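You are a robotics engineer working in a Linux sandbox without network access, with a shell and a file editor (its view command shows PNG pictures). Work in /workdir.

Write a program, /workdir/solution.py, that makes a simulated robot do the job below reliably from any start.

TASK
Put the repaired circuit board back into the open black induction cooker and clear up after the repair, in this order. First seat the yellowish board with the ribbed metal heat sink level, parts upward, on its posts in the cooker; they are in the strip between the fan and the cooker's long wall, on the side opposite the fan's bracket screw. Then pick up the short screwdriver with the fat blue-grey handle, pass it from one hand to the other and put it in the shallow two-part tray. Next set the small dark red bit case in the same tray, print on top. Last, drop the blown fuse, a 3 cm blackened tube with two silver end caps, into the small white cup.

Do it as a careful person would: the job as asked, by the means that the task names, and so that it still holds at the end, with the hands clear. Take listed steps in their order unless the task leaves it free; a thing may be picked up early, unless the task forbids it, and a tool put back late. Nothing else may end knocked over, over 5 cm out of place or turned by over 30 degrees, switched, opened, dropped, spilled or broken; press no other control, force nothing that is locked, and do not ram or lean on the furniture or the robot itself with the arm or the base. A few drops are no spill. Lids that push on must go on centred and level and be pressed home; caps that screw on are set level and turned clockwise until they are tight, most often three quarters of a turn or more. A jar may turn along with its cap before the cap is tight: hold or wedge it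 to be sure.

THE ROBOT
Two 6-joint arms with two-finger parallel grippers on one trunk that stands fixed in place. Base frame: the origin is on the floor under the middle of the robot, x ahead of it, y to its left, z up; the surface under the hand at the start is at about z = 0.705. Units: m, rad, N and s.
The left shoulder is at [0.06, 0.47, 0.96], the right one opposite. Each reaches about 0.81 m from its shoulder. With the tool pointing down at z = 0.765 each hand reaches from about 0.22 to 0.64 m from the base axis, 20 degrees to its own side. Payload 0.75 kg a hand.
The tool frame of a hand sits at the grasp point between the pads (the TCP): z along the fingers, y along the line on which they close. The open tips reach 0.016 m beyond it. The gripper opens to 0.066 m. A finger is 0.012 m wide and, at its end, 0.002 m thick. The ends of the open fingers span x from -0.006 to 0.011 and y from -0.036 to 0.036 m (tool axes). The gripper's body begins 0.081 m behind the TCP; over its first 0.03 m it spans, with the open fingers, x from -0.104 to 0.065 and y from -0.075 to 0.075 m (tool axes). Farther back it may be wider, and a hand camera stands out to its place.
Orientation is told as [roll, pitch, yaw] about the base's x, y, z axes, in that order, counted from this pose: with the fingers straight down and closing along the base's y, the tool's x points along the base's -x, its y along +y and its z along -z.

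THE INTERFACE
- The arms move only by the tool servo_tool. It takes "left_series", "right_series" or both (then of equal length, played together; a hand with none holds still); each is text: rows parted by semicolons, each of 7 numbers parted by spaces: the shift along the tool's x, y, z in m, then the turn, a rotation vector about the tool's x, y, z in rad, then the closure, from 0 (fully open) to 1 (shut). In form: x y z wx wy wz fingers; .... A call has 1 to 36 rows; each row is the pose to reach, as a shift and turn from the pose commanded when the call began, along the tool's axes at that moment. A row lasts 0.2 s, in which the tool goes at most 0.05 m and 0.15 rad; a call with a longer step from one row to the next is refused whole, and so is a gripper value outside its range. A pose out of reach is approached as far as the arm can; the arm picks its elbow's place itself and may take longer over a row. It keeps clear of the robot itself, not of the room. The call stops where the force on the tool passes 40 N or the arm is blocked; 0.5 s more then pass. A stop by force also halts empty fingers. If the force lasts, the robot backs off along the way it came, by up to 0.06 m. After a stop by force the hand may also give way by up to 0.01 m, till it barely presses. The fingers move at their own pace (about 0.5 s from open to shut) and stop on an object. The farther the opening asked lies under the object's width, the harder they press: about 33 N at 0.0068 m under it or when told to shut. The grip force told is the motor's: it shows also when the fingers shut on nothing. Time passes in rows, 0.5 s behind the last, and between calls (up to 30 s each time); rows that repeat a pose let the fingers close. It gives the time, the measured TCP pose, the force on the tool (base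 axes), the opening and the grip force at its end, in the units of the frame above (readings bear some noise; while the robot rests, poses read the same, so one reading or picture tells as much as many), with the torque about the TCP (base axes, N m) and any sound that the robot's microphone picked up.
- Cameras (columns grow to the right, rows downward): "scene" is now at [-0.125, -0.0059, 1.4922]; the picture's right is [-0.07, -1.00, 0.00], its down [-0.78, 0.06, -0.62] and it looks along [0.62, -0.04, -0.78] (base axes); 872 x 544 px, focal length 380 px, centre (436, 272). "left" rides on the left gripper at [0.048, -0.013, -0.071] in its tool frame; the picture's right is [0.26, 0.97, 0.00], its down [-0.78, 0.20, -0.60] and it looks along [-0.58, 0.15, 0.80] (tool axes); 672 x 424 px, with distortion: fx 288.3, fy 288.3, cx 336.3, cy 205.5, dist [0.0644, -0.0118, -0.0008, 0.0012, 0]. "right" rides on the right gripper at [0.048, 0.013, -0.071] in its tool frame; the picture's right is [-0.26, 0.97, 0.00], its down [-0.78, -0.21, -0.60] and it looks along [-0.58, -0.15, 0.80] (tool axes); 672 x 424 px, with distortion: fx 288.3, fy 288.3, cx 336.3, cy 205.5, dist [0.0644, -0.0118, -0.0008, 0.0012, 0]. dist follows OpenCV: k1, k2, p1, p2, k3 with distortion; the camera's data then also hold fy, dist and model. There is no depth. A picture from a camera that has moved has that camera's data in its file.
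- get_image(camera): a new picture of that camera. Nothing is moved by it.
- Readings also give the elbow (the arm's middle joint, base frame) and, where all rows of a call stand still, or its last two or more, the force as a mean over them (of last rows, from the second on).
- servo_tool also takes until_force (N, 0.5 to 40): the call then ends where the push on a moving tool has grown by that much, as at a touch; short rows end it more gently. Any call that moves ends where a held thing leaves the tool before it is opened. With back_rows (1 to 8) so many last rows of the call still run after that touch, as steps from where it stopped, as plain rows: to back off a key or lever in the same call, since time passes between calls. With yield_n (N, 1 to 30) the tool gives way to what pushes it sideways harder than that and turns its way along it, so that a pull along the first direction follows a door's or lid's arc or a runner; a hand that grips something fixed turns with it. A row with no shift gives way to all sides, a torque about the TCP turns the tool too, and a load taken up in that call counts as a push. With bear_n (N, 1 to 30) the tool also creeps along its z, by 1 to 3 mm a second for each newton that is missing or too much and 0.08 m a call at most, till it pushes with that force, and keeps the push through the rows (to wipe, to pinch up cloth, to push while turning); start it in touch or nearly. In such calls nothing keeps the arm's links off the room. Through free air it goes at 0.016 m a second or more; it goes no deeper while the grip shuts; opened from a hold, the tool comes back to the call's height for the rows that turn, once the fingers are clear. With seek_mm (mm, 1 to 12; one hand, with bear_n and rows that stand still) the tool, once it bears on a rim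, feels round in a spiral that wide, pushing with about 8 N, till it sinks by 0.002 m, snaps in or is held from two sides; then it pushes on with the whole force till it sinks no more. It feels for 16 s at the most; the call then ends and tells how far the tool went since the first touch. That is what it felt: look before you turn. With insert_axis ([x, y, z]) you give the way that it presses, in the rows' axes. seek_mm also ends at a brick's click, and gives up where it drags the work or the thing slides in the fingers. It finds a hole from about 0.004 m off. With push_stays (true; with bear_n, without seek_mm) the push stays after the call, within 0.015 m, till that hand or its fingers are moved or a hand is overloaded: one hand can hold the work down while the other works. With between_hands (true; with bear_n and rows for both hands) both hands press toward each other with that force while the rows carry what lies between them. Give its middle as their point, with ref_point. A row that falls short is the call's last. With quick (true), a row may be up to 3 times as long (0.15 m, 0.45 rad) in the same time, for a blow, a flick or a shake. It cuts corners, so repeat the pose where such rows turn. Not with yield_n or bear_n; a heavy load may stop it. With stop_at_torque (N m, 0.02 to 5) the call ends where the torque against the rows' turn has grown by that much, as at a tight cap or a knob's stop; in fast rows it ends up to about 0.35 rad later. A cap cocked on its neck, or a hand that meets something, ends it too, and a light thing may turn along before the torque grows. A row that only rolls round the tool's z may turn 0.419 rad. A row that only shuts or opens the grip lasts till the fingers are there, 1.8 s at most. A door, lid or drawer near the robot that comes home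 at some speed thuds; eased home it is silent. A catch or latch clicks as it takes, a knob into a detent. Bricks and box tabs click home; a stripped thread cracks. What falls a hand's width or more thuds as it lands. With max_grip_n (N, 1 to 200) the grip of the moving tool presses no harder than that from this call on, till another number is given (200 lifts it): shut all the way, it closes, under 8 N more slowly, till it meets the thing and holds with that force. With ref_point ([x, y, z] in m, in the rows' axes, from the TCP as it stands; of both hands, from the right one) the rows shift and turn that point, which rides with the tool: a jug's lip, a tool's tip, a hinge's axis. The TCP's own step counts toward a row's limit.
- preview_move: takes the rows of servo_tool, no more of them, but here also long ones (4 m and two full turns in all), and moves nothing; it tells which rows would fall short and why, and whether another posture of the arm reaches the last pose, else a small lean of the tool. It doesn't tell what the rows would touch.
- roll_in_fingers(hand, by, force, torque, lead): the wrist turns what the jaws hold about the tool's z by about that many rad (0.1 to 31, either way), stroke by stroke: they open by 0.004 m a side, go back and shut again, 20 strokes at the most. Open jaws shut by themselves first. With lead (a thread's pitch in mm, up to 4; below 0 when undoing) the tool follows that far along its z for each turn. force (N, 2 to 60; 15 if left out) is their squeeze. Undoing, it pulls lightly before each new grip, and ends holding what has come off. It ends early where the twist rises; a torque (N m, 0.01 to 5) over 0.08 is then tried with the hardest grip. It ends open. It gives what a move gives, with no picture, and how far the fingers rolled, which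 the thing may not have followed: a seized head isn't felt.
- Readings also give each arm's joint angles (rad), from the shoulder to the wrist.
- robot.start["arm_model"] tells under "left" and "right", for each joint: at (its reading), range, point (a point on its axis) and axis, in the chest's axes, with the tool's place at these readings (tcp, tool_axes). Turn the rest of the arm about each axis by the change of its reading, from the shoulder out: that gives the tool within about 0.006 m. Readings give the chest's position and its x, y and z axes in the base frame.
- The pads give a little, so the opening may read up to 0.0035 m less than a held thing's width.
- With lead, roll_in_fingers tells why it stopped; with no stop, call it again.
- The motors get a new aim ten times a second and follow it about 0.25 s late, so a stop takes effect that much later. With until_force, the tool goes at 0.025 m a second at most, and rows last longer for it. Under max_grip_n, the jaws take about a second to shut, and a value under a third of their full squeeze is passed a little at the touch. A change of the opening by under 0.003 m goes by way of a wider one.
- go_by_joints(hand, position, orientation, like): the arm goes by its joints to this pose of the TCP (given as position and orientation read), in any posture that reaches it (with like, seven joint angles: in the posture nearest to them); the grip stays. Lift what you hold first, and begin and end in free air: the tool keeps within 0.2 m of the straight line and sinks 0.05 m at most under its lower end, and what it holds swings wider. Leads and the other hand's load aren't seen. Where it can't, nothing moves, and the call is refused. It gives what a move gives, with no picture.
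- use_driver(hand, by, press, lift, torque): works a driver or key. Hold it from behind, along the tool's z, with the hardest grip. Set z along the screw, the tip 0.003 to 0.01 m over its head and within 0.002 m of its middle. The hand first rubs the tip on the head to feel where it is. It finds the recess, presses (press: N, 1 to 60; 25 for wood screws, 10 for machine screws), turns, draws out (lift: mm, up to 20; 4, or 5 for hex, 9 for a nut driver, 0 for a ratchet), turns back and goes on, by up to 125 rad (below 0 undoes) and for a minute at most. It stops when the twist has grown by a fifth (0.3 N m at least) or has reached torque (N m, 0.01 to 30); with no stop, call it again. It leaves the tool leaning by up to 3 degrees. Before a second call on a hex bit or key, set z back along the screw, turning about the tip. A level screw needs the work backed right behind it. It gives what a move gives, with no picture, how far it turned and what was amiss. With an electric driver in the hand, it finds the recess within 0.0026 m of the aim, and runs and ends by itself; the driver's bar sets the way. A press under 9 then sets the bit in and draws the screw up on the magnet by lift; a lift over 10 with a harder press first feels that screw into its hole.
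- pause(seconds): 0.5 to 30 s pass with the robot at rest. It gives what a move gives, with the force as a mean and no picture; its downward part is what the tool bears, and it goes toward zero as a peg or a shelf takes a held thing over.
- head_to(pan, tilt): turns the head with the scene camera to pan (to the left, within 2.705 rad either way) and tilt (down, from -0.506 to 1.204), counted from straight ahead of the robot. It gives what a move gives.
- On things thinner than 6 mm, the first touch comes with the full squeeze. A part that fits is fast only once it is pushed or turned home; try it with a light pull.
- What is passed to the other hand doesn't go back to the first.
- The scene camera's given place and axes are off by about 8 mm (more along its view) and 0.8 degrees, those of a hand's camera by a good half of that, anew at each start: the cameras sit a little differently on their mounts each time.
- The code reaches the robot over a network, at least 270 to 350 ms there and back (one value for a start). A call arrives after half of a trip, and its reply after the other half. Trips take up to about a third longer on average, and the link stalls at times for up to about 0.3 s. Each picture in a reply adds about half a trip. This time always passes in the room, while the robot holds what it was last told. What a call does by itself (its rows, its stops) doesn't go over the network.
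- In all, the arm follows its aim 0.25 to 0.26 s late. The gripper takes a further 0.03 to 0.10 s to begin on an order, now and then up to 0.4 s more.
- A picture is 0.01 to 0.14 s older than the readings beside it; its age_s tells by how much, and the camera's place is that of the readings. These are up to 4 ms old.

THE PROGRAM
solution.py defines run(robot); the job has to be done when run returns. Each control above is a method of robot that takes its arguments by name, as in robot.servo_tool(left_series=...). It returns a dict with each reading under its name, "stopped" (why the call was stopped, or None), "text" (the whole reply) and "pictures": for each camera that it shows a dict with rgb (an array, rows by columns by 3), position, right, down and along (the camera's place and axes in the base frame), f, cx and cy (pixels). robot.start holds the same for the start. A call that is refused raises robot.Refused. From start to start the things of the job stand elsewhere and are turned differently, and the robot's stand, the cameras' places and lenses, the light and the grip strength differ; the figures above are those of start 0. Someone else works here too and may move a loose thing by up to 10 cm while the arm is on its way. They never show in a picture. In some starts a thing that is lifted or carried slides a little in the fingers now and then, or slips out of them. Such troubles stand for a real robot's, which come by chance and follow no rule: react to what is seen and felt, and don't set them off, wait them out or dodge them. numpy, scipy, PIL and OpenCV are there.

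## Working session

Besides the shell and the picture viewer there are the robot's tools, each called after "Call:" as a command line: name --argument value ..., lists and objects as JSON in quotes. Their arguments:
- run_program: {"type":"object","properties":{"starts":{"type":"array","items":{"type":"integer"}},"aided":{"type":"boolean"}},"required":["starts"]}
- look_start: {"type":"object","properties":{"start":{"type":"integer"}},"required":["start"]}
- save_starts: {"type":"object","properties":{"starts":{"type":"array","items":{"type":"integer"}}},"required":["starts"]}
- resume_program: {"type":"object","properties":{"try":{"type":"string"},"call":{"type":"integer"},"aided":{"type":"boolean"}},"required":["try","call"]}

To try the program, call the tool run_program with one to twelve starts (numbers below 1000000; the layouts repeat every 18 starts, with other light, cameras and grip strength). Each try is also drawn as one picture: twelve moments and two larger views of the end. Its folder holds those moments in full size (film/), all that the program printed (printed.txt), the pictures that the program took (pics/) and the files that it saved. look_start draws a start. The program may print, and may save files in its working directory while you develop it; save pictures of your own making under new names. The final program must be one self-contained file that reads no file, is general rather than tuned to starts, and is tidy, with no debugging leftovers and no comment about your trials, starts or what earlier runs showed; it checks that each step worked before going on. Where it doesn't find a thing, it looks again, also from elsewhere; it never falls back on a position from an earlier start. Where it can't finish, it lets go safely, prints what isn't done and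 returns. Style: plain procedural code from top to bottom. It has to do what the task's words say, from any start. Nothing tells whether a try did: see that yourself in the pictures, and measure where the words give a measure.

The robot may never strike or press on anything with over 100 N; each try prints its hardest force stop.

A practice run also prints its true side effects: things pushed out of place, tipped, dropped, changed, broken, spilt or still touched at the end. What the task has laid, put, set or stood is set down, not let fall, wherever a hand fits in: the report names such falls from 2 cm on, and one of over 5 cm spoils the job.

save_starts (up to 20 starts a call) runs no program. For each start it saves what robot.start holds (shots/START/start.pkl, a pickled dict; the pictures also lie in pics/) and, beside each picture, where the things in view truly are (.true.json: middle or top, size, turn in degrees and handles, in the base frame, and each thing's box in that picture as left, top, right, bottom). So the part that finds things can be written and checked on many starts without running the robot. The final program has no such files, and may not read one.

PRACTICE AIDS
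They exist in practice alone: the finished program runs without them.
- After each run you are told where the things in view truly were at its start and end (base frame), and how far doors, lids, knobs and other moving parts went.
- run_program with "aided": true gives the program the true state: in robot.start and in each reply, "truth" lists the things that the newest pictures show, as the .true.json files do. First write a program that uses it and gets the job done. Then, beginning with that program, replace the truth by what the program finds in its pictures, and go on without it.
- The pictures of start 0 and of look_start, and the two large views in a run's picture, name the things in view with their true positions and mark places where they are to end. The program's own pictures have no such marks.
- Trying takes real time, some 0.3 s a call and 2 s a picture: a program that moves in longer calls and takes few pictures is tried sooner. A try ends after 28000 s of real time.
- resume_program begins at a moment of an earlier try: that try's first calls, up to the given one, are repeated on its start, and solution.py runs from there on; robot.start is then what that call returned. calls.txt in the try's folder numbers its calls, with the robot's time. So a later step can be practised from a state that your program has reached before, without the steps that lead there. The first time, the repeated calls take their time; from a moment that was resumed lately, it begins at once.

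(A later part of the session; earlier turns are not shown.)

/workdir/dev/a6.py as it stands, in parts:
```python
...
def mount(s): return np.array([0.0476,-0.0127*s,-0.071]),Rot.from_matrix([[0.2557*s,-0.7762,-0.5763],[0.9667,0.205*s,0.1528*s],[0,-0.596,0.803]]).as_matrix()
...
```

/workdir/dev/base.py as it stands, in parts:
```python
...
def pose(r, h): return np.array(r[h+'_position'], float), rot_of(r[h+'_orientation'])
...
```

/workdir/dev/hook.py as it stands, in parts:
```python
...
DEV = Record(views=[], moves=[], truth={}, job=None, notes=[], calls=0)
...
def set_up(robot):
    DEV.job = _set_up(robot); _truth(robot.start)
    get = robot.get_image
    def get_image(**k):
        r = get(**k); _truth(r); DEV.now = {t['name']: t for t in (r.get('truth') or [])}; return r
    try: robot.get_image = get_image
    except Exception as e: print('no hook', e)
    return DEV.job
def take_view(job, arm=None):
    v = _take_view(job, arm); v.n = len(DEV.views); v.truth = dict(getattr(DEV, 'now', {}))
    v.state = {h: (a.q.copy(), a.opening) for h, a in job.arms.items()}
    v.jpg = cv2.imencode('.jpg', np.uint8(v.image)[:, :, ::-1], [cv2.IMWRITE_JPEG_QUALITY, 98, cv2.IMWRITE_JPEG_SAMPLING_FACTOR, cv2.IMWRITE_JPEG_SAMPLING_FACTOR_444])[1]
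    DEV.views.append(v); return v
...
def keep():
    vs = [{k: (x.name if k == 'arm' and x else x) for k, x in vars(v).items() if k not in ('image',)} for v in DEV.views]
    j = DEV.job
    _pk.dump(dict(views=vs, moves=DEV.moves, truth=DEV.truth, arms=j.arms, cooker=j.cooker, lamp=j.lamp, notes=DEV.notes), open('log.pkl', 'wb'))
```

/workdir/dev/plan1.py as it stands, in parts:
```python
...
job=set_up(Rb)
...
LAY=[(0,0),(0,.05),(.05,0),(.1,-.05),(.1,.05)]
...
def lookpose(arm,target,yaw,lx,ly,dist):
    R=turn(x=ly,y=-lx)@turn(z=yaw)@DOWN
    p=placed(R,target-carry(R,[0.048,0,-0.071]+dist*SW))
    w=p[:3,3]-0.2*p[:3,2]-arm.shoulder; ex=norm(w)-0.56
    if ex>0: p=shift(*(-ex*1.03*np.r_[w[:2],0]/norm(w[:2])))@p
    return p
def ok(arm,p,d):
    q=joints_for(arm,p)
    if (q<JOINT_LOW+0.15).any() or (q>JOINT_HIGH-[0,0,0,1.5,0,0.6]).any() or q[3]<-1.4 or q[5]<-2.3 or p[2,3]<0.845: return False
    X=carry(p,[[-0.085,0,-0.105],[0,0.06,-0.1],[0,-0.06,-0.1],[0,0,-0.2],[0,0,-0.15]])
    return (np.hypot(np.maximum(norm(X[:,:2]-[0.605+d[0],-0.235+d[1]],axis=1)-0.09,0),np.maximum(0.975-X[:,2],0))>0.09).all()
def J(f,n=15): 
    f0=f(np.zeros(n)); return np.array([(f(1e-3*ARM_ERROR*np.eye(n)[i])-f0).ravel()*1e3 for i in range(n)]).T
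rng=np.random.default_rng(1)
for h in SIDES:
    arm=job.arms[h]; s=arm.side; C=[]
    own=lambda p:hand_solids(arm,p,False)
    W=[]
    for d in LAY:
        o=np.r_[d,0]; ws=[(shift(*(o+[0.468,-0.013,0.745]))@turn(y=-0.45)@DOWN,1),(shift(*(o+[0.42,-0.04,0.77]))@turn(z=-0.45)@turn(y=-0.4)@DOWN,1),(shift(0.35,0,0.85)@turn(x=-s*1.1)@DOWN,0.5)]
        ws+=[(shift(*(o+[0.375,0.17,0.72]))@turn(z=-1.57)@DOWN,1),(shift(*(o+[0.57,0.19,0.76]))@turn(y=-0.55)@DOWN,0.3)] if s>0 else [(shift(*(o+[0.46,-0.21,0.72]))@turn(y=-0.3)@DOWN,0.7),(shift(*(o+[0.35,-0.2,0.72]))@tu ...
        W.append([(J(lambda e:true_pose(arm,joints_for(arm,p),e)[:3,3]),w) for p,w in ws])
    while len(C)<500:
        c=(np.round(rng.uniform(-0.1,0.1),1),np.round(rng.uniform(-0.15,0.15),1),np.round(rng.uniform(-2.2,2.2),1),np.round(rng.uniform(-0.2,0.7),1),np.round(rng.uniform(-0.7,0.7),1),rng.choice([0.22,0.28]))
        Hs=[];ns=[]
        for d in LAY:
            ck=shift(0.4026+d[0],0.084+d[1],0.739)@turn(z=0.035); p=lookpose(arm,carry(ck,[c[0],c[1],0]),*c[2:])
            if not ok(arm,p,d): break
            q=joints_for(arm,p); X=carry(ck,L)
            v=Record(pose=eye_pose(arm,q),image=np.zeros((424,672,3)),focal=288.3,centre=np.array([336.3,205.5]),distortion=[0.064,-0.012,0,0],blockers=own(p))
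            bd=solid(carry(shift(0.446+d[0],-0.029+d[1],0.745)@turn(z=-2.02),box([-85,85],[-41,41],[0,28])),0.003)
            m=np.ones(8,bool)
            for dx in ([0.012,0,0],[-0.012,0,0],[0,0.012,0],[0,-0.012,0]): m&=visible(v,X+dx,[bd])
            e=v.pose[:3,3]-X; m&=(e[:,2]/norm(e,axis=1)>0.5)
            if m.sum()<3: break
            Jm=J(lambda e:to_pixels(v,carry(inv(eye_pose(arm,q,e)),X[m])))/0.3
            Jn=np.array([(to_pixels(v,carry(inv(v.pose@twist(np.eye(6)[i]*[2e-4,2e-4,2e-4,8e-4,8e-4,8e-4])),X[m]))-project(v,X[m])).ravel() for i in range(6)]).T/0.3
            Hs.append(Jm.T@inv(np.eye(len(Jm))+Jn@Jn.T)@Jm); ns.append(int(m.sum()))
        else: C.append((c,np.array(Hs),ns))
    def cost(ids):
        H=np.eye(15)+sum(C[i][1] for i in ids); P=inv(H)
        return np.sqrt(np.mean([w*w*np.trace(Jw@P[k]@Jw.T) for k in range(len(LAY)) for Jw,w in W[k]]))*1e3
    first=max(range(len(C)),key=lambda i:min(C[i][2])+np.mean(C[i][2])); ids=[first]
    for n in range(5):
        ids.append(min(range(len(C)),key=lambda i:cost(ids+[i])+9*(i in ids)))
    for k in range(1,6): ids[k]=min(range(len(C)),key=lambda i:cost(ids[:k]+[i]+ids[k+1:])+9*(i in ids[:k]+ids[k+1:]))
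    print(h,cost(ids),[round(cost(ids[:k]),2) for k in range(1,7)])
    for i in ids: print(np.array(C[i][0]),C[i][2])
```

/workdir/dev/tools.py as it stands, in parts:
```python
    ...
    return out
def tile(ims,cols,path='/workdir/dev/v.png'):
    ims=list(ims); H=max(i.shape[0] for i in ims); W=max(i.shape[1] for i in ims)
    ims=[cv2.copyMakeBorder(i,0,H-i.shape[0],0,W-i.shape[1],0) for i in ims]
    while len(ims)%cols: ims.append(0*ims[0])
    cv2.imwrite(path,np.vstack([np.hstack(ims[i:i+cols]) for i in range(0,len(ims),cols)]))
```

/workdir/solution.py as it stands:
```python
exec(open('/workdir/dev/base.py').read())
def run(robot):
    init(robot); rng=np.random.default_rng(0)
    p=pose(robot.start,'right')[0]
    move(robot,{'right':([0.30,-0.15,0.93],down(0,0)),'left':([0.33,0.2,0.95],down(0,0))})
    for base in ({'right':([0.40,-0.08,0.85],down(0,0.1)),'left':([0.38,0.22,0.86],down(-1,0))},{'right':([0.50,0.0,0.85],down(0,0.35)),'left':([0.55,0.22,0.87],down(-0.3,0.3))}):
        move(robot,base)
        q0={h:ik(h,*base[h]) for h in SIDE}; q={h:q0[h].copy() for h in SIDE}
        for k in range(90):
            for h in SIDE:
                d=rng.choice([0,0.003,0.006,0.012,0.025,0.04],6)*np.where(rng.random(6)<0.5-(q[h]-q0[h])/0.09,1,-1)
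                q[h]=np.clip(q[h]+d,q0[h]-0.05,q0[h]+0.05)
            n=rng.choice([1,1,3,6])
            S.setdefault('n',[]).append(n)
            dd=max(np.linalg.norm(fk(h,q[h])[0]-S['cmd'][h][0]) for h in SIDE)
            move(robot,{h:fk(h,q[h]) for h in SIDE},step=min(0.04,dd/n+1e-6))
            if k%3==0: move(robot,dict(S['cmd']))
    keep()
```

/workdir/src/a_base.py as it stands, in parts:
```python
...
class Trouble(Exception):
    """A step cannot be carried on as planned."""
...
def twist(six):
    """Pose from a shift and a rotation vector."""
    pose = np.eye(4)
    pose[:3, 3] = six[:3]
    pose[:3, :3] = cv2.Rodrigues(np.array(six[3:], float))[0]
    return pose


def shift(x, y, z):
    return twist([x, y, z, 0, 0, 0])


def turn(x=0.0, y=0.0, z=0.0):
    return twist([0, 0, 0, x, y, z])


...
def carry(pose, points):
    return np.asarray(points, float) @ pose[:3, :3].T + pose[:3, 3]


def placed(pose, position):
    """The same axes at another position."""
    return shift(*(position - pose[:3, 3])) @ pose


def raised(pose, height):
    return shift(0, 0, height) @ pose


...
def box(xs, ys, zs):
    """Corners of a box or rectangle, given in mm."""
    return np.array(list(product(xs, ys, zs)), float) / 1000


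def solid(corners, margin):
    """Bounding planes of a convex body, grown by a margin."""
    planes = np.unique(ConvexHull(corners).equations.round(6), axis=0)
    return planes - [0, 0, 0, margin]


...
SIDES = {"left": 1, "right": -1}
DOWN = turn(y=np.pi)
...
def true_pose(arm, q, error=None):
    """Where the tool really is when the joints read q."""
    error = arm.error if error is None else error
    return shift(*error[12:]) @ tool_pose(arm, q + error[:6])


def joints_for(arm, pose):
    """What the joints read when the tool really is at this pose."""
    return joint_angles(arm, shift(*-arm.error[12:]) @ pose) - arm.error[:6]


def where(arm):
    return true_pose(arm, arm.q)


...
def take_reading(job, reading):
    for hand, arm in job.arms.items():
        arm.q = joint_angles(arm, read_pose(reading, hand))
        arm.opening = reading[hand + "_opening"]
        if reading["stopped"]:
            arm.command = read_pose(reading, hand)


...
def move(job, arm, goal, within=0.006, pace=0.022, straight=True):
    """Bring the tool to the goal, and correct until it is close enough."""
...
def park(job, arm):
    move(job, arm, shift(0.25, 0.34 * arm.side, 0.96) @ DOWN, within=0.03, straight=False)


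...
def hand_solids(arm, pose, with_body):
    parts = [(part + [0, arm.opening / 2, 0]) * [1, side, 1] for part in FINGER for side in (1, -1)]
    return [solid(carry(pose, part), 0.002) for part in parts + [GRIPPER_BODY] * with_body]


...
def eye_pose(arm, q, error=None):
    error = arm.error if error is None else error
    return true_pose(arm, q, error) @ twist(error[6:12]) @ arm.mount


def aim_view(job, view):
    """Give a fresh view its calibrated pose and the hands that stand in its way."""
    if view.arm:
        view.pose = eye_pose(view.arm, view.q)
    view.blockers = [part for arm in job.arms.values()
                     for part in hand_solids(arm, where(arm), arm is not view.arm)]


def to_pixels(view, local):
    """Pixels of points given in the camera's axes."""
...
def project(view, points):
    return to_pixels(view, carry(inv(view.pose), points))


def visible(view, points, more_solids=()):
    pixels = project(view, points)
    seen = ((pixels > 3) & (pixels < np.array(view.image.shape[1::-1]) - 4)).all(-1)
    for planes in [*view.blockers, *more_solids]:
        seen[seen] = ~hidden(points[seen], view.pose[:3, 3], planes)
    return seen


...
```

```bash
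cd /workdir; python - <<'E'
s=open('dev/plan1.py').read()
a=s.index("for h in SIDES:\n    arm=job")
s=s[:a]+'''
W=[]
for h in SIDES:
    arm=job.arms[h]; s=arm.side
    for d in LAY:
        o=np.r_[d,0]; ws=[(shift(*(o+[0.468,-0.013,0.745]))@turn(y=-0.45)@DOWN,1),(shift(*(o+[0.42,-0.04,0.77]))@turn(z=-0.45)@turn(y=-0.4)@DOWN,1),(shift(0.35,0,0.85)@turn(x=-s*1.1)@DOWN,0.5)]
        ws+=[(shift(*(o+[0.375,0.17,0.72]))@turn(z=-1.57)@DOWN,1),(shift(*(o+[0.57,0.19,0.76]))@turn(y=-0.55)@DOWN,0.3)] if s>0 else [(shift(*(o+[0.46,-0.21,0.72]))@turn(y=-0.3)@DOWN,0.7),(shift(*(o+[0.35,-0.2,0.72]))@turn(z=1)@DOWN,0.7)]
        W.append([(J(lambda e:true_pose(arm,joints_for(arm,p),e)[:3,3]),w) for p,w in ws])
C=[]; CASES=[(job.arms[h],d) for h in SIDES for d in LAY]
def P(arm,d,c):
    ck=shift(0.4026+d[0],0.084+d[1],0.739)@turn(z=0.035); s=arm.side
    return ck,lookpose(arm,carry(ck,[c[0],c[1]*s,0]),c[2]*s,c[3],c[4]*s,c[5])
while len(C)<400:
    c=(rng.choice([-0.1,-0.05,0,0.05]),rng.choice([-0.1,-0.05,0,0.05,0.1,0.15]),np.round(rng.uniform(-2.2,1.2),1),np.round(rng.uniform(-0.2,0.6),1),np.round(rng.uniform(-0.6,0.6),1),0.26)
    if np.hypot(c[3],c[4])>0.65 or not all(ok(arm,P(arm,d,c)[1],d) for arm,d in CASES[::-1]): continue
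    Vs=[]
    for arm,d in CASES[::-1]:
        ck,p=P(arm,d,c); q=joints_for(arm,p); X=carry(ck,L)
        v=Record(pose=eye_pose(arm,q),image=np.zeros((424,672,1),np.uint8),focal=288.3,centre=np.array([336.3,205.5]),distortion=[0.064,-0.012,0,0],blockers=hand_solids(arm,p,False))
        bd=solid(carry(shift(0.446+d[0],-0.029+d[1],0.745)@turn(z=-2.02),box([-85,85],[-41,41],[0,28])),0.003)
        m=visible(v,X+np.array([[0.01,0,0],[-0.01,0,0],[0,0.01,0],[0,-0.01,0]])[:,None],[bd]).all(0)
        e=v.pose[:3,3]-X; m&=(e[:,2]/norm(e,axis=1)>0.5)
        if m.sum()<3: break
        Vs.append((arm,q,v,X[m]))
    else:
        Hs=[]
        for arm,q,v,X in Vs[::-1]:
            Jm=J(lambda e:to_pixels(v,carry(inv(eye_pose(arm,q,e)),X)))/0.3
            Jn=np.array([(to_pixels(v,carry(inv(v.pose@twist(np.eye(6)[i]*[2e-4,2e-4,2e-4,8e-4,8e-4,8e-4])),X))-project(v,X)).ravel() for i in range(6)]).T/0.3
            Hs.append(Jm.T@inv(np.eye(len(Jm))+Jn@Jn.T)@Jm)
        C.append((c,np.array(Hs),[len(v[3]) for v in Vs[::-1]]))
def cost(ids):
    H=np.eye(15)+sum(C[i][1] for i in ids); P=inv(H)
    return np.sqrt(np.mean([w*w*np.trace(Jw@P[k]@Jw.T) for k in range(len(W)) for Jw,w in W[k]]))*1e3
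first=max(range(len(C)),key=lambda i:min(C[i][2])+np.mean(C[i][2])); ids=[first]
for n in range(6): ids.append(min(range(len(C)),key=lambda i:cost(ids+[i])+9*(i in ids)))
for k in range(1,7): ids[k]=min(range(len(C)),key=lambda i:cost(ids[:k]+[i]+ids[k+1:])+9*(i in ids[:k]+ids[k+1:]))
print([round(cost(ids[:k]),2) for k in range(1,8)])
for i in ids: print(np.array(C[i][0]),C[i][2],[P(*CASES[k],C[i][0])[1][:3,3] for k in (1,4,5,9)])
'''
open('dev/plan2.py','w').write(s)
E
OMP_NUM_THREADS=1 timeout 560 python dev/plan2.py
```

```text
[np.float64(6.39), np.float64(3.55), np.float64(1.69), np.float64(1.22), np.float64(0.91), np.float64(0.67), np.float64(0.5)]
[-0.1   0.1  -1.5   0.1   0.1   0.26] [6, 6, 6, 6, 6, 6, 6, 6, 6, 6] [array([0.28, 0.27, 0.91]), array([0.38, 0.27, 0.91]), array([ 0.29, -0.06,  0.91]), array([ 0.37, -0.03,  0.91])]
[-0.05 -0.05  0.8  -0.2  -0.6   0.26] [3, 3, 3, 3, 3, 4, 4, 4, 4, 4] [array([0.35, 0.15, 0.9 ]), array([0.45, 0.15, 0.9 ]), array([0.35, 0.07, 0.9 ]), array([0.39, 0.05, 0.9 ])]
[ 0.05 -0.05  0.5  -0.   -0.5   0.26] [3, 3, 3, 4, 3, 3, 4, 4, 4, 3] [array([0.41, 0.14, 0.9 ]), array([0.51, 0.14, 0.9 ]), array([0.39, 0.06, 0.9 ]), array([0.42, 0.04, 0.9 ])]
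[-0.05  0.15 -0.7   0.1  -0.4   0.26] [4, 4, 4, 4, 4, 4, 4, 4, 4, 4] [array([0.29, 0.38, 0.87]), array([0.39, 0.38, 0.87]), array([ 0.3 , -0.16,  0.87]), array([ 0.4 , -0.11,  0.87])]
[-0.1  -0.05 -1.5   0.3  -0.3   0.26] [3, 3, 3, 3, 3, 3, 3, 3, 3, 3] [array([0.25, 0.18, 0.87]), array([0.35, 0.18, 0.87]), array([0.25, 0.03, 0.87]), array([0.35, 0.08, 0.87])]
[ 0.05 -0.1  -2.2   0.4   0.5   0.26] [4, 3, 4, 4, 3, 4, 3, 3, 4, 3] [array([0.38, 0.07, 0.91]), array([0.44, 0.11, 0.91]), array([ 0.32, -0.05,  0.91]), array([ 0.36, -0.07,  0.91])]
[-0.05  0.1  -0.1   0.5   0.1   0.26] [3, 3, 3, 3, 3, 3, 3, 3, 3, 3] [array([0.22, 0.22, 0.86]), array([0.32, 0.22, 0.86]), array([ 0.23, -0.01,  0.86]), array([0.33, 0.04, 0.86])]
```

```bash
cd /workdir; cat > src/b_poses.py <<'E'


# ---------------------------------------------------------------- choosing poses

# Balls (x, y, z, radius in the tool's axes) that cover the hand behind its fingers.
HAND_BALLS = np.array([[-85, 0, -108, 32], [0, 55, -100, 28], [0, -55, -100, 28], [45, 0, -88, 24],
                       [0, 0, -145, 48], [0, 0, -200, 45]]) / 1000
SHADE_RADIUS, SHADE_BOTTOM = 0.095, 0.975
CLEAR_SIGHT = np.array([-0.40, 0, 0.92])


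def hand_axes(yaw, forward=0.0, sideways=0.0):
    """Fingers down, turned by yaw, then leaning ahead and to the robot's right."""
    return turn(x=-sideways, y=-forward) @ turn(z=yaw) @ DOWN


def feasible(job, arm, pose, lowest=0.75):
    """Whether the arm can take this pose with its hand clear of bench and lamp."""
    q = joints_for(arm, pose)
    if (q < JOINT_LOW).any() or (q > JOINT_HIGH).any():
        return False
    balls, radii = carry(pose, HAND_BALLS[:, :3]), HAND_BALLS[:, 3]
    if (balls[:, 2] - radii < lowest).any():
        return False
    if job.lamp is None:
        return True
    beside = np.maximum(norm(balls[:, :2] - job.lamp[:2], axis=1) - SHADE_RADIUS, 0)
    below = np.maximum(SHADE_BOTTOM - balls[:, 2], 0)
    return (np.hypot(beside, below) > radii + 0.012).all()


def look_pose(arm, target, axes, distance):
    """The pose with these axes from which the camera sees the target past the fingers."""
    return placed(axes, target - carry(axes, arm.mount[:3, 3] + distance * CLEAR_SIGHT))


def drawn_in(arm, pose):
    """The pose, moved toward the shoulder where it is too far."""
    wrist = pose[:3, 3] - HAND * pose[:3, 2] - arm.shoulder
    excess = max(norm(wrist) - 0.56, 0)
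    return shift(*(-excess * wrist[:2] / norm(wrist[:2])), 0) @ pose


def look_at(job, arm, target, yaw, distance=0.2):
    """Take a picture of a point, from as near to this yaw and to upright as the arm can."""
    choices = product(np.arange(-8, 9) * 0.3, np.arange(-1, 6) * 0.15, np.arange(-4, 5) * 0.15)
    for swing, forward, sideways in sorted(choices, key=lambda c: 0.1 * c[0]**2 + c[1]**2 + c[2]**2):
        pose = look_pose(arm, target, hand_axes(yaw + swing, forward, sideways), distance)
        if pose[2, 3] > 0.795 and feasible(job, arm, raised(pose, 0.01), lowest=0.82):
            move(job, arm, pose, within=0.015, straight=False)
            return take_view(job, arm)
    raise Trouble(f"the {arm.name} hand cannot look there")


# Calibration looks of the left hand (mirrored for the right one):
# x and y of the point on the cooker, then yaw, lean ahead and lean sideways.
SURVEY = [(-0.1, 0.1, -1.5, 0.1, -0.1), (0.05, -0.1, -2.2, 0.4, -0.5), (-0.1, -0.05, -1.5, 0.3, 0.3),
          (-0.05, 0.15, -0.7, 0.1, 0.4), (-0.05, 0.1, -0.1, 0.5, -0.1), (0.05, -0.05, 0.5, 0.0, 0.5),
          (-0.05, -0.05, 0.8, -0.2, 0.6)]


def survey_poses(job, arm):
    for x, y, yaw, forward, sideways in SURVEY:
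        axes = hand_axes(yaw * arm.side, forward, sideways * arm.side)
        pose = drawn_in(arm, look_pose(arm, job.cooker[:3, 3] + [x, y * arm.side, 0], axes, 0.26))
        if feasible(job, arm, pose, lowest=0.82):
            yield pose


def clear_the_view(job):
    """Draw both hands back from the bench and turn the head to it."""
    for arm in job.arms.values():
        here = where(arm)
        move(job, arm, placed(here, np.array([0.27, here[1, 3], here[2, 3]])), within=0.03)
        park(job, arm)
    take_reading(job, job.robot.head_to(pan=0.0, tilt=0.95))
E
cat > dev/exp1.py <<'E'
def run(robot):
    job = set_up(robot); clear_the_view(job); take_view(job); T = DEV.truth
    C = lambda n: np.array(T[n]['centre'])
    job.cooker = shift(*(C('induction cooker base')[:2] + [0.0046, 0]), 0.739) @ turn(z=np.radians(2)); job.lamp = C('lamp shade') + [0, 0.01, 0]
    for h in ('right', 'left'):
        arm = job.arms[h]
        for p in survey_poses(job, arm):
            move(job, arm, p, within=0.02, straight=False); take_view(job, arm).tag = 'survey'
        names = ['cooker circuit board', 'dark red bit case', 'sorting tray'] if h == 'right' else ['cooker circuit board', 'stubby screwdriver', 'blackened fuse', 'parts washing cup']
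        for n in names:
            if n not in T: print('no', n); continue
            for yaw in (0.1, -1.3 * arm.side):
                try: look_at(job, arm, C(n) + [0, 0, 0.005], yaw, 0.2 if 'tray' not in n else 0.23).tag = n
                except Trouble as e: print(n, e)
        move(job, arm, shift(0.3, 0.15 * arm.side, 0.87) @ DOWN, within=0.03, straight=False); park(job, arm)
    keep()
E
cat > dev/mk.sh <<'E'
#!/bin/bash
cd /workdir; cat src/[a-y]_*.py dev/hook.py $1 > solution.py; python -c "import ast;ast.parse(open('/workdir/solution.py').read())"
E
chmod +x dev/mk.sh; dev/mk.sh dev/exp1.py
```

```text
(no output)
```

Call:
run_program --starts '[0,8]' --aided true

```text
start 0: the program ran to its end; ended at 137 s after 66 calls; force stops 0; side effects: none; picture: runs/007_start0/film.png
truly, at the start (base frame, m): cooker circuit board middle [0.446, -0.029, 0.756], turned -116.0 degrees; cooker's board posts top [0.491, 0.015, 0.715], turned -88.0 degrees; stubby screwdriver middle [0.372, 0.218, 0.717], turned -90.0 degrees; sorting tray middle [0.45, -0.23, 0.716], turned -90.0 degrees; dark red bit case middle [0.349, -0.221, 0.713], turned -18.0 degrees; blackened fuse middle [0.38, 0.139, 0.716], turned -90.0 degrees; parts washing cup middle [0.59, 0.19, 0.73], turned -90.0 degrees; lamp shade middle [0.605, -0.242, 1.047], turned to -0.0 degrees (shut -25.0, open 25.0); red-tipped tester probe middle [0.338, -0.123, 0.716], turned 3.0 degrees; black-tipped tester probe middle [0.336, -0.11, 0.716], turned 3.0 degrees; flat steel bar middle [0.312, -0.122, 0.708], turned -178.0 degrees; red tester lead middle [0.426, -0.312, 0.732]; black tester lead middle [0.411, -0.323, 0.732]; fan motor middle [0.289, -0.32, 0.726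], turned -70.0 degrees; induction cooker base middle [0.398, 0.084, 0.725], turned -88.0 degrees; cooker fan rotor middle [0.381, 0.016, 0.718], turned to -0.0 degrees (shut 0.0, open 360.0)
truly, at the end (base frame, m): cooker circuit board middle [0.446, -0.029, 0.756], turned -116.0 degrees; stubby screwdriver middle [0.372, 0.218, 0.717], turned -90.0 degrees; sorting tray middle [0.45, -0.23, 0.716], turned -90.0 degrees; dark red bit case middle [0.349, -0.221, 0.713], turned -18.0 degrees; parts washing cup middle [0.59, 0.19, 0.73], turned -90.0 degrees; cooker mains cord middle [0.292, 0.37, 0.752]; stiff wire offcut middle [0.316, 0.375, 0.755], turned -5.0 degrees; stiff wire offcut middle [0.329, 0.379, 0.757], turned 53.0 degrees; stiff wire offcut middle [0.307, 0.398, 0.753], turned -9.0 degrees; stiff wire offcut middle [0.311, 0.393, 0.747], turned 128.0 degrees; turntable motor middle [0.326, 0.415, 0.757], turned -81.0 degrees; relay middle [0.312, 0.365, 0.74], turned -103.0 degrees; bridge rectifier middle [0.281, 0.389, 0.734], turned -119.0 degrees; ceramic terminal middle [0.3, 0.423, 0.737], turned 143.0 degrees; fan motor middle [0.289, -0.32, 0.726], turned -70.0 degrees; red biscuit tin middle [0.313, 0.393, 0.737], turned -90.0 degrees
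truly, parts that move: lamp shade turns from -25 (shut) to 25 (open) degrees: -0 at the start, -0 to -0 on the way, -0 at the end; cooker fan rotor turns from 0 (shut) to 360 (open) degrees: -0 at the start, -0 to -0 on the way, -0 at the end; torch switch slides from 0 (shut) to 5 (open) mm: 0 at the start, 0 to 0 on the way, 0 at the end; digital multimeter dial turns from 0 (shut) to 135 (open) degrees: -0 at the start, -0 to -0 on the way, -0 at the end; small fan rotor turns from 0 (shut) to 360 (open) degrees: 0 at the start, 0 to 0 on the way, 0 at the end

start 8: the program crashed; ended at 11 s after 6 calls; force stops 0; side effects: none; picture: runs/007_start8/film.png
truly, at the start (base frame, m): cooker circuit board middle [0.546, 0.021, 0.756], turned -116.0 degrees; cooker's board posts top [0.591, 0.065, 0.715], turned -88.0 degrees; stubby screwdriver middle [0.472, 0.268, 0.717], turned -90.0 degrees; sorting tray middle [0.573, -0.144, 0.716], turned 88.0 degrees; dark red bit case middle [0.428, -0.133, 0.713], turned 18.0 degrees; blackened fuse middle [0.48, 0.189, 0.716], turned -90.0 degrees; parts washing cup middle [0.69, 0.24, 0.73], turned -90.0 degrees; red-tipped tester probe middle [0.438, -0.073, 0.716], turned 3.0 degrees; black-tipped tester probe middle [0.436, -0.06, 0.716], turned 3.0 degrees; flat steel bar middle [0.412, -0.072, 0.708], turned -178.0 degrees; fan bracket screw middle [0.417, 0.073, 0.729], turned -88.0 degrees; fan motor middle [0.389, -0.27, 0.726], turned -70.0 degrees; cooker fan rotor middle [0.481, 0.066, 0.718], turned to -0.0 degrees (shut 0.0, open 360.0); induction cooker base middle [0.498, 0.133, 0.725], turned -88.0 degrees; cooker mains cord middle [0.392, 0.42, 0.752]; red meter probe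 middle [0.419, 0.355, 0.71], turned 176.0 degrees
truly, at the end (base frame, m): cooker circuit board middle [0.546, 0.021, 0.756], turned -116.0 degrees; cooker's board posts top [0.591, 0.065, 0.715], turned -88.0 degrees; stubby screwdriver middle [0.472, 0.268, 0.717], turned -90.0 degrees; sorting tray middle [0.573, -0.144, 0.716], turned 88.0 degrees; dark red bit case middle [0.428, -0.133, 0.713], turned 18.0 degrees; blackened fuse middle [0.48, 0.189, 0.716], turned -90.0 degrees; parts washing cup middle [0.69, 0.24, 0.73], turned -90.0 degrees; cooker mains cord middle [0.392, 0.42, 0.752]; stiff wire offcut middle [0.416, 0.425, 0.755], turned -5.0 degrees; bridge rectifier middle [0.381, 0.439, 0.734], turned -119.0 degrees; stiff wire offcut middle [0.407, 0.448, 0.753], turned -9.0 degrees; relay middle [0.412, 0.415, 0.74], turned -103.0 degrees; stiff wire offcut middle [0.411, 0.443, 0.747], turned 128.0 degrees; capacitor middle [0.382, 0.461, 0.738], turned -38.0 degrees; stiff wire offcut middle [0.429, 0.429, 0.757], turned 53.0 degrees; fan motor middle [0.389, -0.27, 0.726], turned -70.0 degrees
truly, parts that move: cooker fan rotor turns from 0 (shut) to 360 (open) degrees: -0 at the start, -0 to -0 on the way, -0 at the end
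Traceback (most recent call last):
  File "solution.py", line 423, in run
    job.cooker = shift(*(C('induction cooker base')[:2] + [0.0046, 0]), 0.739) @ turn(z=np.radians(2)); job.lamp = C('lamp shade') + [0, 0.01, 0]
                                                                                                                   ~^^^^^^^^^^^^^^
  File "solution.py", line 422, in <lambda>
    C = lambda n: np.array(T[n]['centre'])
                           ~^^^
KeyError: 'lamp shade'
```

```bash
cd /workdir; sed -i "s/job.lamp = C('lamp shade') + \[0, 0.01, 0\]/job.lamp = C('induction cooker base') + [0.207, -0.316, 0.3]/" dev/exp1.py; dev/mk.sh dev/exp1.py; cat > dev/ld.py <<'E'
import glob,pickle,sys,os,time
exec(''.join(open(f).read() for f in sorted(glob.glob('/workdir/src/[a-y]_*.py'))))
np.set_printoptions(precision=2,suppress=True,linewidth=200)
def load(run):
    d=pickle.load(open(glob.glob(f'/workdir/runs/{run}/log.pkl')[0],'rb'))
    job=Record(robot=None,arms=d['arms'],cooker=d['cooker'],lamp=d['lamp'],sightings=[]); V=[]
    for v in d['views']:
        v=Record(**v); v.arm=job.arms[v.arm] if v.arm else None; v.image=np.float32(cv2.imdecode(v.jpg,1)[:,:,::-1]); v.tag=getattr(v,'tag',''); V.append(v)
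    return job,V,d
def reaim(job,v):
    for h,(q,o) in v.state.items(): job.arms[h].q=q; job.arms[h].opening=o
    aim_view(job,v)
def bgr(v,g=1): return np.ascontiguousarray(np.uint8(255*(np.clip(v.image if hasattr(v,'image') else v,0,255)/255)**g)[:,:,::-1])
def tile(ims,cols,path='/workdir/dev/v.png',scale=1):
    ims=list(ims); H=max(i.shape[0] for i in ims); W=max(i.shape[1] for i in ims)
    ims=[cv2.copyMakeBorder(i,0,H-i.shape[0],0,W-i.shape[1],0) for i in ims]
    while len(ims)%cols: ims.append(0*ims[0])
    out=np.vstack([np.hstack(ims[i:i+cols]) for i in range(0,len(ims),cols)])
    cv2.imwrite(path,cv2.resize(out,None,fx=scale,fy=scale,interpolation=cv2.INTER_AREA if scale<1 else cv2.INTER_CUBIC))
def label(im,t): cv2.putText(im,str(t),(3,16),0,0.55,(0,255,255),2); return im
E
cat > dev/show.py <<'E'
exec(open('/workdir/dev/ld.py').read())
job,V,d=load(sys.argv[1]); ks=eval(sys.argv[2]) if len(sys.argv)>2 else range(1,len(V)); cols=int(sys.argv[3]) if len(sys.argv)>3 else 5
tile([label(cv2.resize(bgr(V[k],0.8),(672,424),interpolation=cv2.INTER_AREA),k) for k in ks],cols,scale=min(1,2.4/cols))
E
python dev/show.py 007_start0
```

```text
(no output)
```

Call:
run_program --starts '[8,4,6,29,35,49]' --aided true

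```text
start 8: the program ran to its end; ended at 129 s after 66 calls; force stops 0; side effects: none; picture: runs/008_start8/film.png
truly, at the start (base frame, m): cooker circuit board middle [0.546, 0.021, 0.756], turned -116.0 degrees; cooker's board posts top [0.591, 0.065, 0.715], turned -88.0 degrees; stubby screwdriver middle [0.472, 0.268, 0.717], turned -90.0 degrees; sorting tray middle [0.573, -0.144, 0.716], turned 88.0 degrees; dark red bit case middle [0.428, -0.133, 0.713], turned 18.0 degrees; blackened fuse middle [0.48, 0.189, 0.716], turned -90.0 degrees; parts washing cup middle [0.69, 0.24, 0.73], turned -90.0 degrees; red-tipped tester probe middle [0.438, -0.073, 0.716], turned 3.0 degrees; black-tipped tester probe middle [0.436, -0.06, 0.716], turned 3.0 degrees; flat steel bar middle [0.412, -0.072, 0.708], turned -178.0 degrees; fan bracket screw middle [0.417, 0.073, 0.729], turned -88.0 degrees; fan motor middle [0.389, -0.27, 0.726], turned -70.0 degrees; cooker fan rotor middle [0.481, 0.066, 0.718], turned to -0.0 degrees (shut 0.0, open 360.0); induction cooker base middle [0.498, 0.133, 0.725], turned -88.0 degrees; cooker mains cord middle [0.392, 0.42, 0.752]; red meter probe middle [0.419, 0.355, 0.71], turned 176.0 degrees
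truly, at the end (base frame, m): cooker circuit board middle [0.546, 0.021, 0.756], turned -116.0 degrees; cooker's board posts top [0.591, 0.065, 0.715], turned -88.0 degrees; stubby screwdriver middle [0.472, 0.268, 0.717], turned -90.0 degrees; sorting tray middle [0.573, -0.144, 0.716], turned 88.0 degrees; dark red bit case middle [0.428, -0.133, 0.713], turned 18.0 degrees; parts washing cup middle [0.69, 0.24, 0.73], turned -90.0 degrees; cooker mains cord middle [0.392, 0.42, 0.752]; stiff wire offcut middle [0.416, 0.425, 0.755], turned -5.0 degrees; stiff wire offcut middle [0.407, 0.448, 0.753], turned -9.0 degrees; relay middle [0.412, 0.415, 0.74], turned -103.0 degrees; stiff wire offcut middle [0.411, 0.443, 0.747], turned 128.0 degrees; stiff wire offcut middle [0.429, 0.429, 0.757], turned 53.0 degrees; fan motor middle [0.389, -0.27, 0.726], turned -70.0 degrees; turntable motor middle [0.426, 0.465, 0.757], turned -81.0 degrees; ceramic terminal middle [0.4, 0.473, 0.737], turned 143.0 degrees; red biscuit tin middle [0.413, 0.443, 0.737], turned -90.0 degrees
truly, parts that move: cooker fan rotor turns from 0 (shut) to 360 (open) degrees: -0 at the start, -0 to -0 on the way, -0 at the end; torch switch slides from 0 (shut) to 5 (open) mm: 0 at the start, 0 to 0 on the way, 0 at the end; lamp shade turns from -25 (shut) to 25 (open) degrees: -0 at the start, -0 to -0 on the way, -0 at the end; digital multimeter dial turns from 0 (shut) to 135 (open) degrees: -0 at the start, -0 to -0 on the way, -0 at the end; clamp meter jaw lever turns from 0 (shut) to 24 (open) degrees: -0 at the start, -0 to -0 on the way, -0 at the end; small fan rotor turns from 0 (shut) to 360 (open) degrees: 0 at the start, 0 to 0 on the way, 0 at the end

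start 4: the program ran to its end; ended at 125 s after 66 calls; force stops 0; side effects: none; picture: runs/008_start4/film.png
truly, at the start (base frame, m): cooker circuit board middle [0.496, -0.029, 0.756], turned -116.0 degrees; stubby screwdriver middle [0.422, 0.218, 0.717], turned -90.0 degrees; sorting tray middle [0.606, -0.195, 0.716], turned -3.0 degrees; dark red bit case middle [0.452, -0.253, 0.713], turned 25.0 degrees; blackened fuse middle [0.43, 0.139, 0.716], turned -90.0 degrees; parts washing cup middle [0.64, 0.19, 0.73], turned -90.0 degrees; fan bracket screw middle [0.367, 0.023, 0.729], turned -88.0 degrees; induction cooker base middle [0.448, 0.084, 0.725], turned -88.0 degrees; cooker fan rotor middle [0.431, 0.016, 0.718], turned to -0.0 degrees (shut 0.0, open 360.0); black-tipped tester probe middle [0.386, -0.11, 0.716], turned 3.0 degrees; red-tipped tester probe middle [0.388, -0.123, 0.716], turned 3.0 degrees; flat steel bar middle [0.362, -0.122, 0.708], turned -178.0 degrees; lamp shade middle [0.655, -0.242, 1.047], turned to -0.0 degrees (shut -25.0, open 25.0); red meter probe middle [0.369, 0.305, 0.71], turned 176.0 degrees; black meter probe middle [0.374, 0.313, 0.71], turned 174.0 degrees; cooker mains cord middle [0.342, 0.37, 0.752]
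truly, at the end (base frame, m): cooker circuit board middle [0.496, -0.029, 0.756], turned -116.0 degrees; stubby screwdriver middle [0.422, 0.218, 0.717], turned -90.0 degrees; sorting tray middle [0.606, -0.195, 0.716], turned -3.0 degrees; dark red bit case middle [0.452, -0.253, 0.713], turned 25.0 degrees; parts washing cup middle [0.64, 0.19, 0.73], turned -90.0 degrees; cooker mains cord middle [0.342, 0.37, 0.752]; stiff wire offcut middle [0.366, 0.375, 0.755], turned -5.0 degrees; stiff wire offcut middle [0.357, 0.398, 0.753], turned -9.0 degrees; bridge rectifier middle [0.331, 0.389, 0.734], turned -119.0 degrees; stiff wire offcut middle [0.361, 0.393, 0.747], turned 128.0 degrees; stiff wire offcut middle [0.379, 0.379, 0.757], turned 53.0 degrees; relay middle [0.362, 0.365, 0.74], turned -103.0 degrees; fan motor middle [0.339, -0.32, 0.726], turned -70.0 degrees; turntable motor middle [0.376, 0.415, 0.757], turned -81.0 degrees; ceramic terminal middle [0.35, 0.423, 0.737], turned 143.0 degrees; red biscuit tin middle [0.363, 0.393, 0.737], turned -90.0 degrees
truly, parts that move: cooker fan rotor turns from 0 (shut) to 360 (open) degrees: -0 at the start, -0 to -0 on the way, -0 at the end; lamp shade turns from -25 (shut) to 25 (open) degrees: -0 at the start, -0 to -0 on the way, -0 at the end; torch switch slides from 0 (shut) to 5 (open) mm: 0 at the start, 0 to 0 on the way, 0 at the end; digital multimeter dial turns from 0 (shut) to 135 (open) degrees: -0 at the start, -0 to -0 on the way, -0 at the end; small fan rotor turns from 0 (shut) to 360 (open) degrees: 0 at the start, 0 to 0 on the way, 0 at the end

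start 6: the program crashed; ended at 10 s after 6 calls; force stops 0; side effects: none; picture: runs/008_start6/film.png
truly, at the start (base frame, m): cooker circuit board middle [0.546, -0.079, 0.756], turned -116.0 degrees; stubby screwdriver middle [0.472, 0.168, 0.717], turned -90.0 degrees; sorting tray middle [0.55, -0.28, 0.716], turned -90.0 degrees; dark red bit case middle [0.432, -0.235, 0.713], turned 64.0 degrees; blackened fuse middle [0.48, 0.089, 0.716], turned -90.0 degrees; parts washing cup middle [0.69, 0.14, 0.73], turned -90.0 degrees; red-tipped tester probe middle [0.438, -0.173, 0.716], turned 3.0 degrees; black-tipped tester probe middle [0.436, -0.16, 0.716], turned 3.0 degrees; flat steel bar middle [0.412, -0.172, 0.708], turned -178.0 degrees; fan motor middle [0.389, -0.37, 0.726], turned -70.0 degrees; fan bracket screw middle [0.417, -0.027, 0.729], turned -88.0 degrees; black tester lead middle [0.511, -0.373, 0.732]; red tester lead middle [0.526, -0.362, 0.732]; cooker mains cord middle [0.392, 0.32, 0.752]; cooker fan rotor middle [0.481, -0.034, 0.718], turned to -0.0 degrees (shut 0.0, open 360.0); stiff wire offcut middle [0.416, 0.325, 0.755], turned -5.0 degrees
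truly, at the end (base frame, m): cooker circuit board middle [0.546, -0.079, 0.756], turned -116.0 degrees; stubby screwdriver middle [0.472, 0.168, 0.717], turned -90.0 degrees; sorting tray middle [0.55, -0.28, 0.716], turned -90.0 degrees; dark red bit case middle [0.432, -0.235, 0.713], turned 64.0 degrees; blackened fuse middle [0.48, 0.089, 0.716], turned -90.0 degrees; parts washing cup middle [0.69, 0.14, 0.73], turned -90.0 degrees; cooker mains cord middle [0.392, 0.32, 0.752]; capacitor middle [0.382, 0.361, 0.738], turned -38.0 degrees; bridge rectifier middle [0.381, 0.339, 0.734], turned -119.0 degrees; stiff wire offcut middle [0.407, 0.348, 0.753], turned -9.0 degrees; stiff wire offcut middle [0.416, 0.325, 0.755], turned -5.0 degrees; stiff wire offcut middle [0.411, 0.343, 0.747], turned 128.0 degrees; fan motor middle [0.389, -0.37, 0.726], turned -70.0 degrees; turntable motor middle [0.426, 0.365, 0.757], turned -81.0 degrees; ceramic terminal middle [0.4, 0.373, 0.737], turned 143.0 degrees; stiff wire offcut middle [0.429, 0.329, 0.757], turned 53.0 degrees
truly, parts that move: cooker fan rotor turns from 0 (shut) to 360 (open) degrees: -0 at the start, -0 to -0 on the way, -0 at the end; lamp shade turns from -25 (shut) to 25 (open) degrees: -0 at the start, -0 to -0 on the way, -0 at the end
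Traceback (most recent call last):
  File "solution.py", line 423, in run
    job.cooker = shift(*(C('induction cooker base')[:2] + [0.0046, 0]), 0.739) @ turn(z=np.radians(2)); job.lamp = C('induction cooker base') + [0.207, -0.316, 0.3]
                         ~^^^^^^^^^^^^^^^^^^^^^^^^^
  File "solution.py", line 422, in <lambda>
    C = lambda n: np.array(T[n]['centre'])
                           ~^^^
KeyError: 'induction cooker base'

start 29: the program ran to its end; ended at 130 s after 66 calls; force stops 0; side effects: none; picture: runs/008_start29/film.png
truly, at the start (base frame, m): cooker circuit board middle [0.496, -0.079, 0.756], turned -116.0 degrees; cooker's board posts top [0.541, -0.035, 0.715], turned -88.0 degrees; stubby screwdriver middle [0.422, 0.168, 0.717], turned -90.0 degrees; sorting tray middle [0.513, -0.287, 0.716], turned -6.0 degrees; dark red bit case middle [0.347, -0.247, 0.713], turned 56.0 degrees; blackened fuse middle [0.43, 0.089, 0.716], turned -90.0 degrees; parts washing cup middle [0.642, 0.121, 0.73], turned 172.0 degrees; fan bracket screw middle [0.367, -0.027, 0.729], turned -88.0 degrees; cooker mains cord middle [0.342, 0.32, 0.752]; stiff wire offcut middle [0.366, 0.325, 0.755], turned -5.0 degrees; induction cooker base middle [0.448, 0.034, 0.725], turned -88.0 degrees; red meter probe middle [0.369, 0.255, 0.71], turned 176.0 degrees; relay middle [0.362, 0.315, 0.74], turned -103.0 degrees; stiff wire offcut middle [0.379, 0.329, 0.757], turned 53.0 degrees; black meter probe middle [0.374, 0.263, 0.71], turned 174.0 degrees; capacitor middle [0.392, 0.315, 0.737], turned 105.0 degrees
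truly, at the end (base frame, m): cooker circuit board middle [0.496, -0.079, 0.756], turned -116.0 degrees; stubby screwdriver middle [0.422, 0.168, 0.717], turned -90.0 degrees; sorting tray middle [0.513, -0.287, 0.716], turned -6.0 degrees; dark red bit case middle [0.347, -0.247, 0.713], turned 56.0 degrees; parts washing cup middle [0.642, 0.121, 0.73], turned 172.0 degrees; cooker mains cord middle [0.342, 0.32, 0.752]; stiff wire offcut middle [0.357, 0.348, 0.753], turned -9.0 degrees; stiff wire offcut middle [0.366, 0.325, 0.755], turned -5.0 degrees; stiff wire offcut middle [0.361, 0.343, 0.747], turned 128.0 degrees; bridge rectifier middle [0.331, 0.339, 0.734], turned -119.0 degrees; turntable motor middle [0.376, 0.365, 0.757], turned -81.0 degrees; stiff wire offcut middle [0.379, 0.329, 0.757], turned 53.0 degrees; ceramic terminal middle [0.35, 0.373, 0.737], turned 143.0 degrees; relay middle [0.362, 0.315, 0.74], turned -103.0 degrees; fan motor middle [0.339, -0.37, 0.726], turned -70.0 degrees; red biscuit tin middle [0.363, 0.343, 0.737], turned -90.0 degrees
truly, parts that move: cooker fan rotor turns from 0 (shut) to 360 (open) degrees: -0 at the start, -0 to -0 on the way, -0 at the end; torch switch slides from 0 (shut) to 5 (open) mm: 0 at the start, 0 to 0 on the way, 0 at the end; digital multimeter dial turns from 0 (shut) to 135 (open) degrees: -0 at the start, -0 to -0 on the way, -0 at the end; clamp meter jaw lever turns from 0 (shut) to 24 (open) degrees: -0 at the start, -0 to -0 on the way, -0 at the end; small fan rotor turns from 0 (shut) to 360 (open) degrees: 0 at the start, 0 to 0 on the way, 0 at the end

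start 35: the program crashed; ended at 11 s after 6 calls; force stops 0; side effects: none; picture: runs/008_start35/film.png
truly, at the start (base frame, m): cooker circuit board middle [0.496, 0.021, 0.756], turned -116.0 degrees; cooker's board posts top [0.541, 0.065, 0.715], turned -88.0 degrees; stubby screwdriver middle [0.421, 0.268, 0.717], turned -90.0 degrees; sorting tray middle [0.561, -0.162, 0.716], turned -102.0 degrees; dark red bit case middle [0.458, -0.132, 0.713], turned -101.0 degrees; blackened fuse middle [0.43, 0.189, 0.716], turned -90.0 degrees; parts washing cup middle [0.64, 0.24, 0.73], turned -90.0 degrees; red-tipped tester probe middle [0.388, -0.073, 0.716], turned 3.0 degrees; black-tipped tester probe middle [0.386, -0.06, 0.716], turned 3.0 degrees; flat steel bar middle [0.362, -0.072, 0.708], turned -178.0 degrees; lamp shade middle [0.655, -0.192, 1.047], turned to -0.0 degrees (shut -25.0, open 25.0); red tester lead middle [0.476, -0.262, 0.729]; black tester lead middle [0.461, -0.273, 0.731]; fan motor middle [0.339, -0.269, 0.726], turned -70.0 degrees; fan bracket screw middle [0.367, 0.073, 0.729], turned -88.0 degrees; round steel tube middle [0.493, -0.294, 0.716], turned -2.0 degrees
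truly, at the end (base frame, m): cooker circuit board middle [0.496, 0.021, 0.756], turned -116.0 degrees; cooker's board posts top [0.541, 0.065, 0.715], turned -88.0 degrees; stubby screwdriver middle [0.421, 0.268, 0.717], turned -90.0 degrees; sorting tray middle [0.561, -0.162, 0.716], turned -102.0 degrees; dark red bit case middle [0.458, -0.132, 0.713], turned -101.0 degrees; blackened fuse middle [0.43, 0.189, 0.716], turned -90.0 degrees; parts washing cup middle [0.64, 0.24, 0.73], turned -90.0 degrees; cooker mains cord middle [0.342, 0.42, 0.752]; stiff wire offcut middle [0.366, 0.425, 0.755], turned -5.0 degrees; relay middle [0.362, 0.415, 0.74], turned -103.0 degrees; bridge rectifier middle [0.33, 0.439, 0.734], turned -119.0 degrees; stiff wire offcut middle [0.379, 0.429, 0.757], turned 53.0 degrees; stiff wire offcut middle [0.357, 0.449, 0.753], turned -9.0 degrees; fan motor middle [0.339, -0.269, 0.726], turned -70.0 degrees; stiff wire offcut middle [0.361, 0.443, 0.747], turned 128.0 degrees; capacitor middle [0.332, 0.462, 0.738], turned -38.0 degrees
truly, parts that move: lamp shade turns from -25 (shut) to 25 (open) degrees: -0 at the start, -0 to -0 on the way, -0 at the end
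Traceback (most recent call last):
  File "solution.py", line 423, in run
    job.cooker = shift(*(C('induction cooker base')[:2] + [0.0046, 0]), 0.739) @ turn(z=np.radians(2)); job.lamp = C('induction cooker base') + [0.207, -0.316, 0.3]
                         ~^^^^^^^^^^^^^^^^^^^^^^^^^
  File "solution.py", line 422, in <lambda>
    C = lambda n: np.array(T[n]['centre'])
                           ~^^^
KeyError: 'induction cooker base'

start 49: the program ran to its end; ended at 134 s after 66 calls; force stops 0; side effects: none; picture: runs/008_start49/film.png
truly, at the start (base frame, m): cooker circuit board middle [0.446, 0.021, 0.756], turned -116.0 degrees; stubby screwdriver middle [0.372, 0.268, 0.717], turned -90.0 degrees; sorting tray middle [0.459, -0.177, 0.716], turned -1.0 degrees; dark red bit case middle [0.282, -0.162, 0.713], turned 91.0 degrees; blackened fuse middle [0.38, 0.189, 0.716], turned -90.0 degrees; parts washing cup middle [0.59, 0.24, 0.73], turned -90.0 degrees; lamp shade middle [0.605, -0.192, 1.047], turned to -0.0 degrees (shut -25.0, open 25.0); red-tipped tester probe middle [0.338, -0.073, 0.716], turned 3.0 degrees; black-tipped tester probe middle [0.336, -0.06, 0.716], turned 3.0 degrees; flat steel bar middle [0.312, -0.072, 0.708], turned -178.0 degrees; digital multimeter dial middle [0.453, 0.367, 0.743], turned to -0.0 degrees (shut 0.0, open 135.0); induction cooker base middle [0.398, 0.134, 0.725], turned -88.0 degrees; fan bracket screw middle [0.317, 0.073, 0.729], turned -88.0 degrees; red tester lead middle [0.426, -0.262, 0.734]; fan motor middle [0.289, -0.27, 0.726], turned -70.0 degrees; red meter lead middle [0.439, 0.432, 0.77]
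truly, at the end (base frame, m): cooker circuit board middle [0.446, 0.021, 0.756], turned -116.0 degrees; cooker's board posts top [0.491, 0.065, 0.715], turned -88.0 degrees; stubby screwdriver middle [0.372, 0.268, 0.717], turned -90.0 degrees; sorting tray middle [0.459, -0.177, 0.716], turned -1.0 degrees; dark red bit case middle [0.282, -0.162, 0.713], turned 91.0 degrees; blackened fuse middle [0.38, 0.189, 0.716], turned -90.0 degrees; parts washing cup middle [0.59, 0.24, 0.73], turned -90.0 degrees; cooker mains cord middle [0.292, 0.42, 0.752]; stiff wire offcut middle [0.316, 0.425, 0.755], turned -5.0 degrees; stiff wire offcut middle [0.329, 0.429, 0.757], turned 53.0 degrees; relay middle [0.312, 0.415, 0.74], turned -103.0 degrees; stiff wire offcut middle [0.307, 0.448, 0.753], turned -9.0 degrees; stiff wire offcut middle [0.311, 0.443, 0.747], turned 128.0 degrees; bridge rectifier middle [0.281, 0.439, 0.734], turned -119.0 degrees; turntable motor middle [0.326, 0.465, 0.757], turned -81.0 degrees; fan motor middle [0.289, -0.27, 0.726], turned -70.0 degrees
truly, parts that move: lamp shade turns from -25 (shut) to 25 (open) degrees: -0 at the start, -0 to -0 on the way, -0 at the end; digital multimeter dial turns from 0 (shut) to 135 (open) degrees: -0 at the start, -0 to -0 on the way, -0 at the end; cooker fan rotor turns from 0 (shut) to 360 (open) degrees: -0 at the start, -0 to -0 on the way, -0 at the end; torch switch slides from 0 (shut) to 5 (open) mm: 0 at the start, 0 to 0 on the way, 0 at the end; small fan rotor turns from 0 (shut) to 360 (open) degrees: 0 at the start, 0 to 0 on the way, 0 at the end
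```

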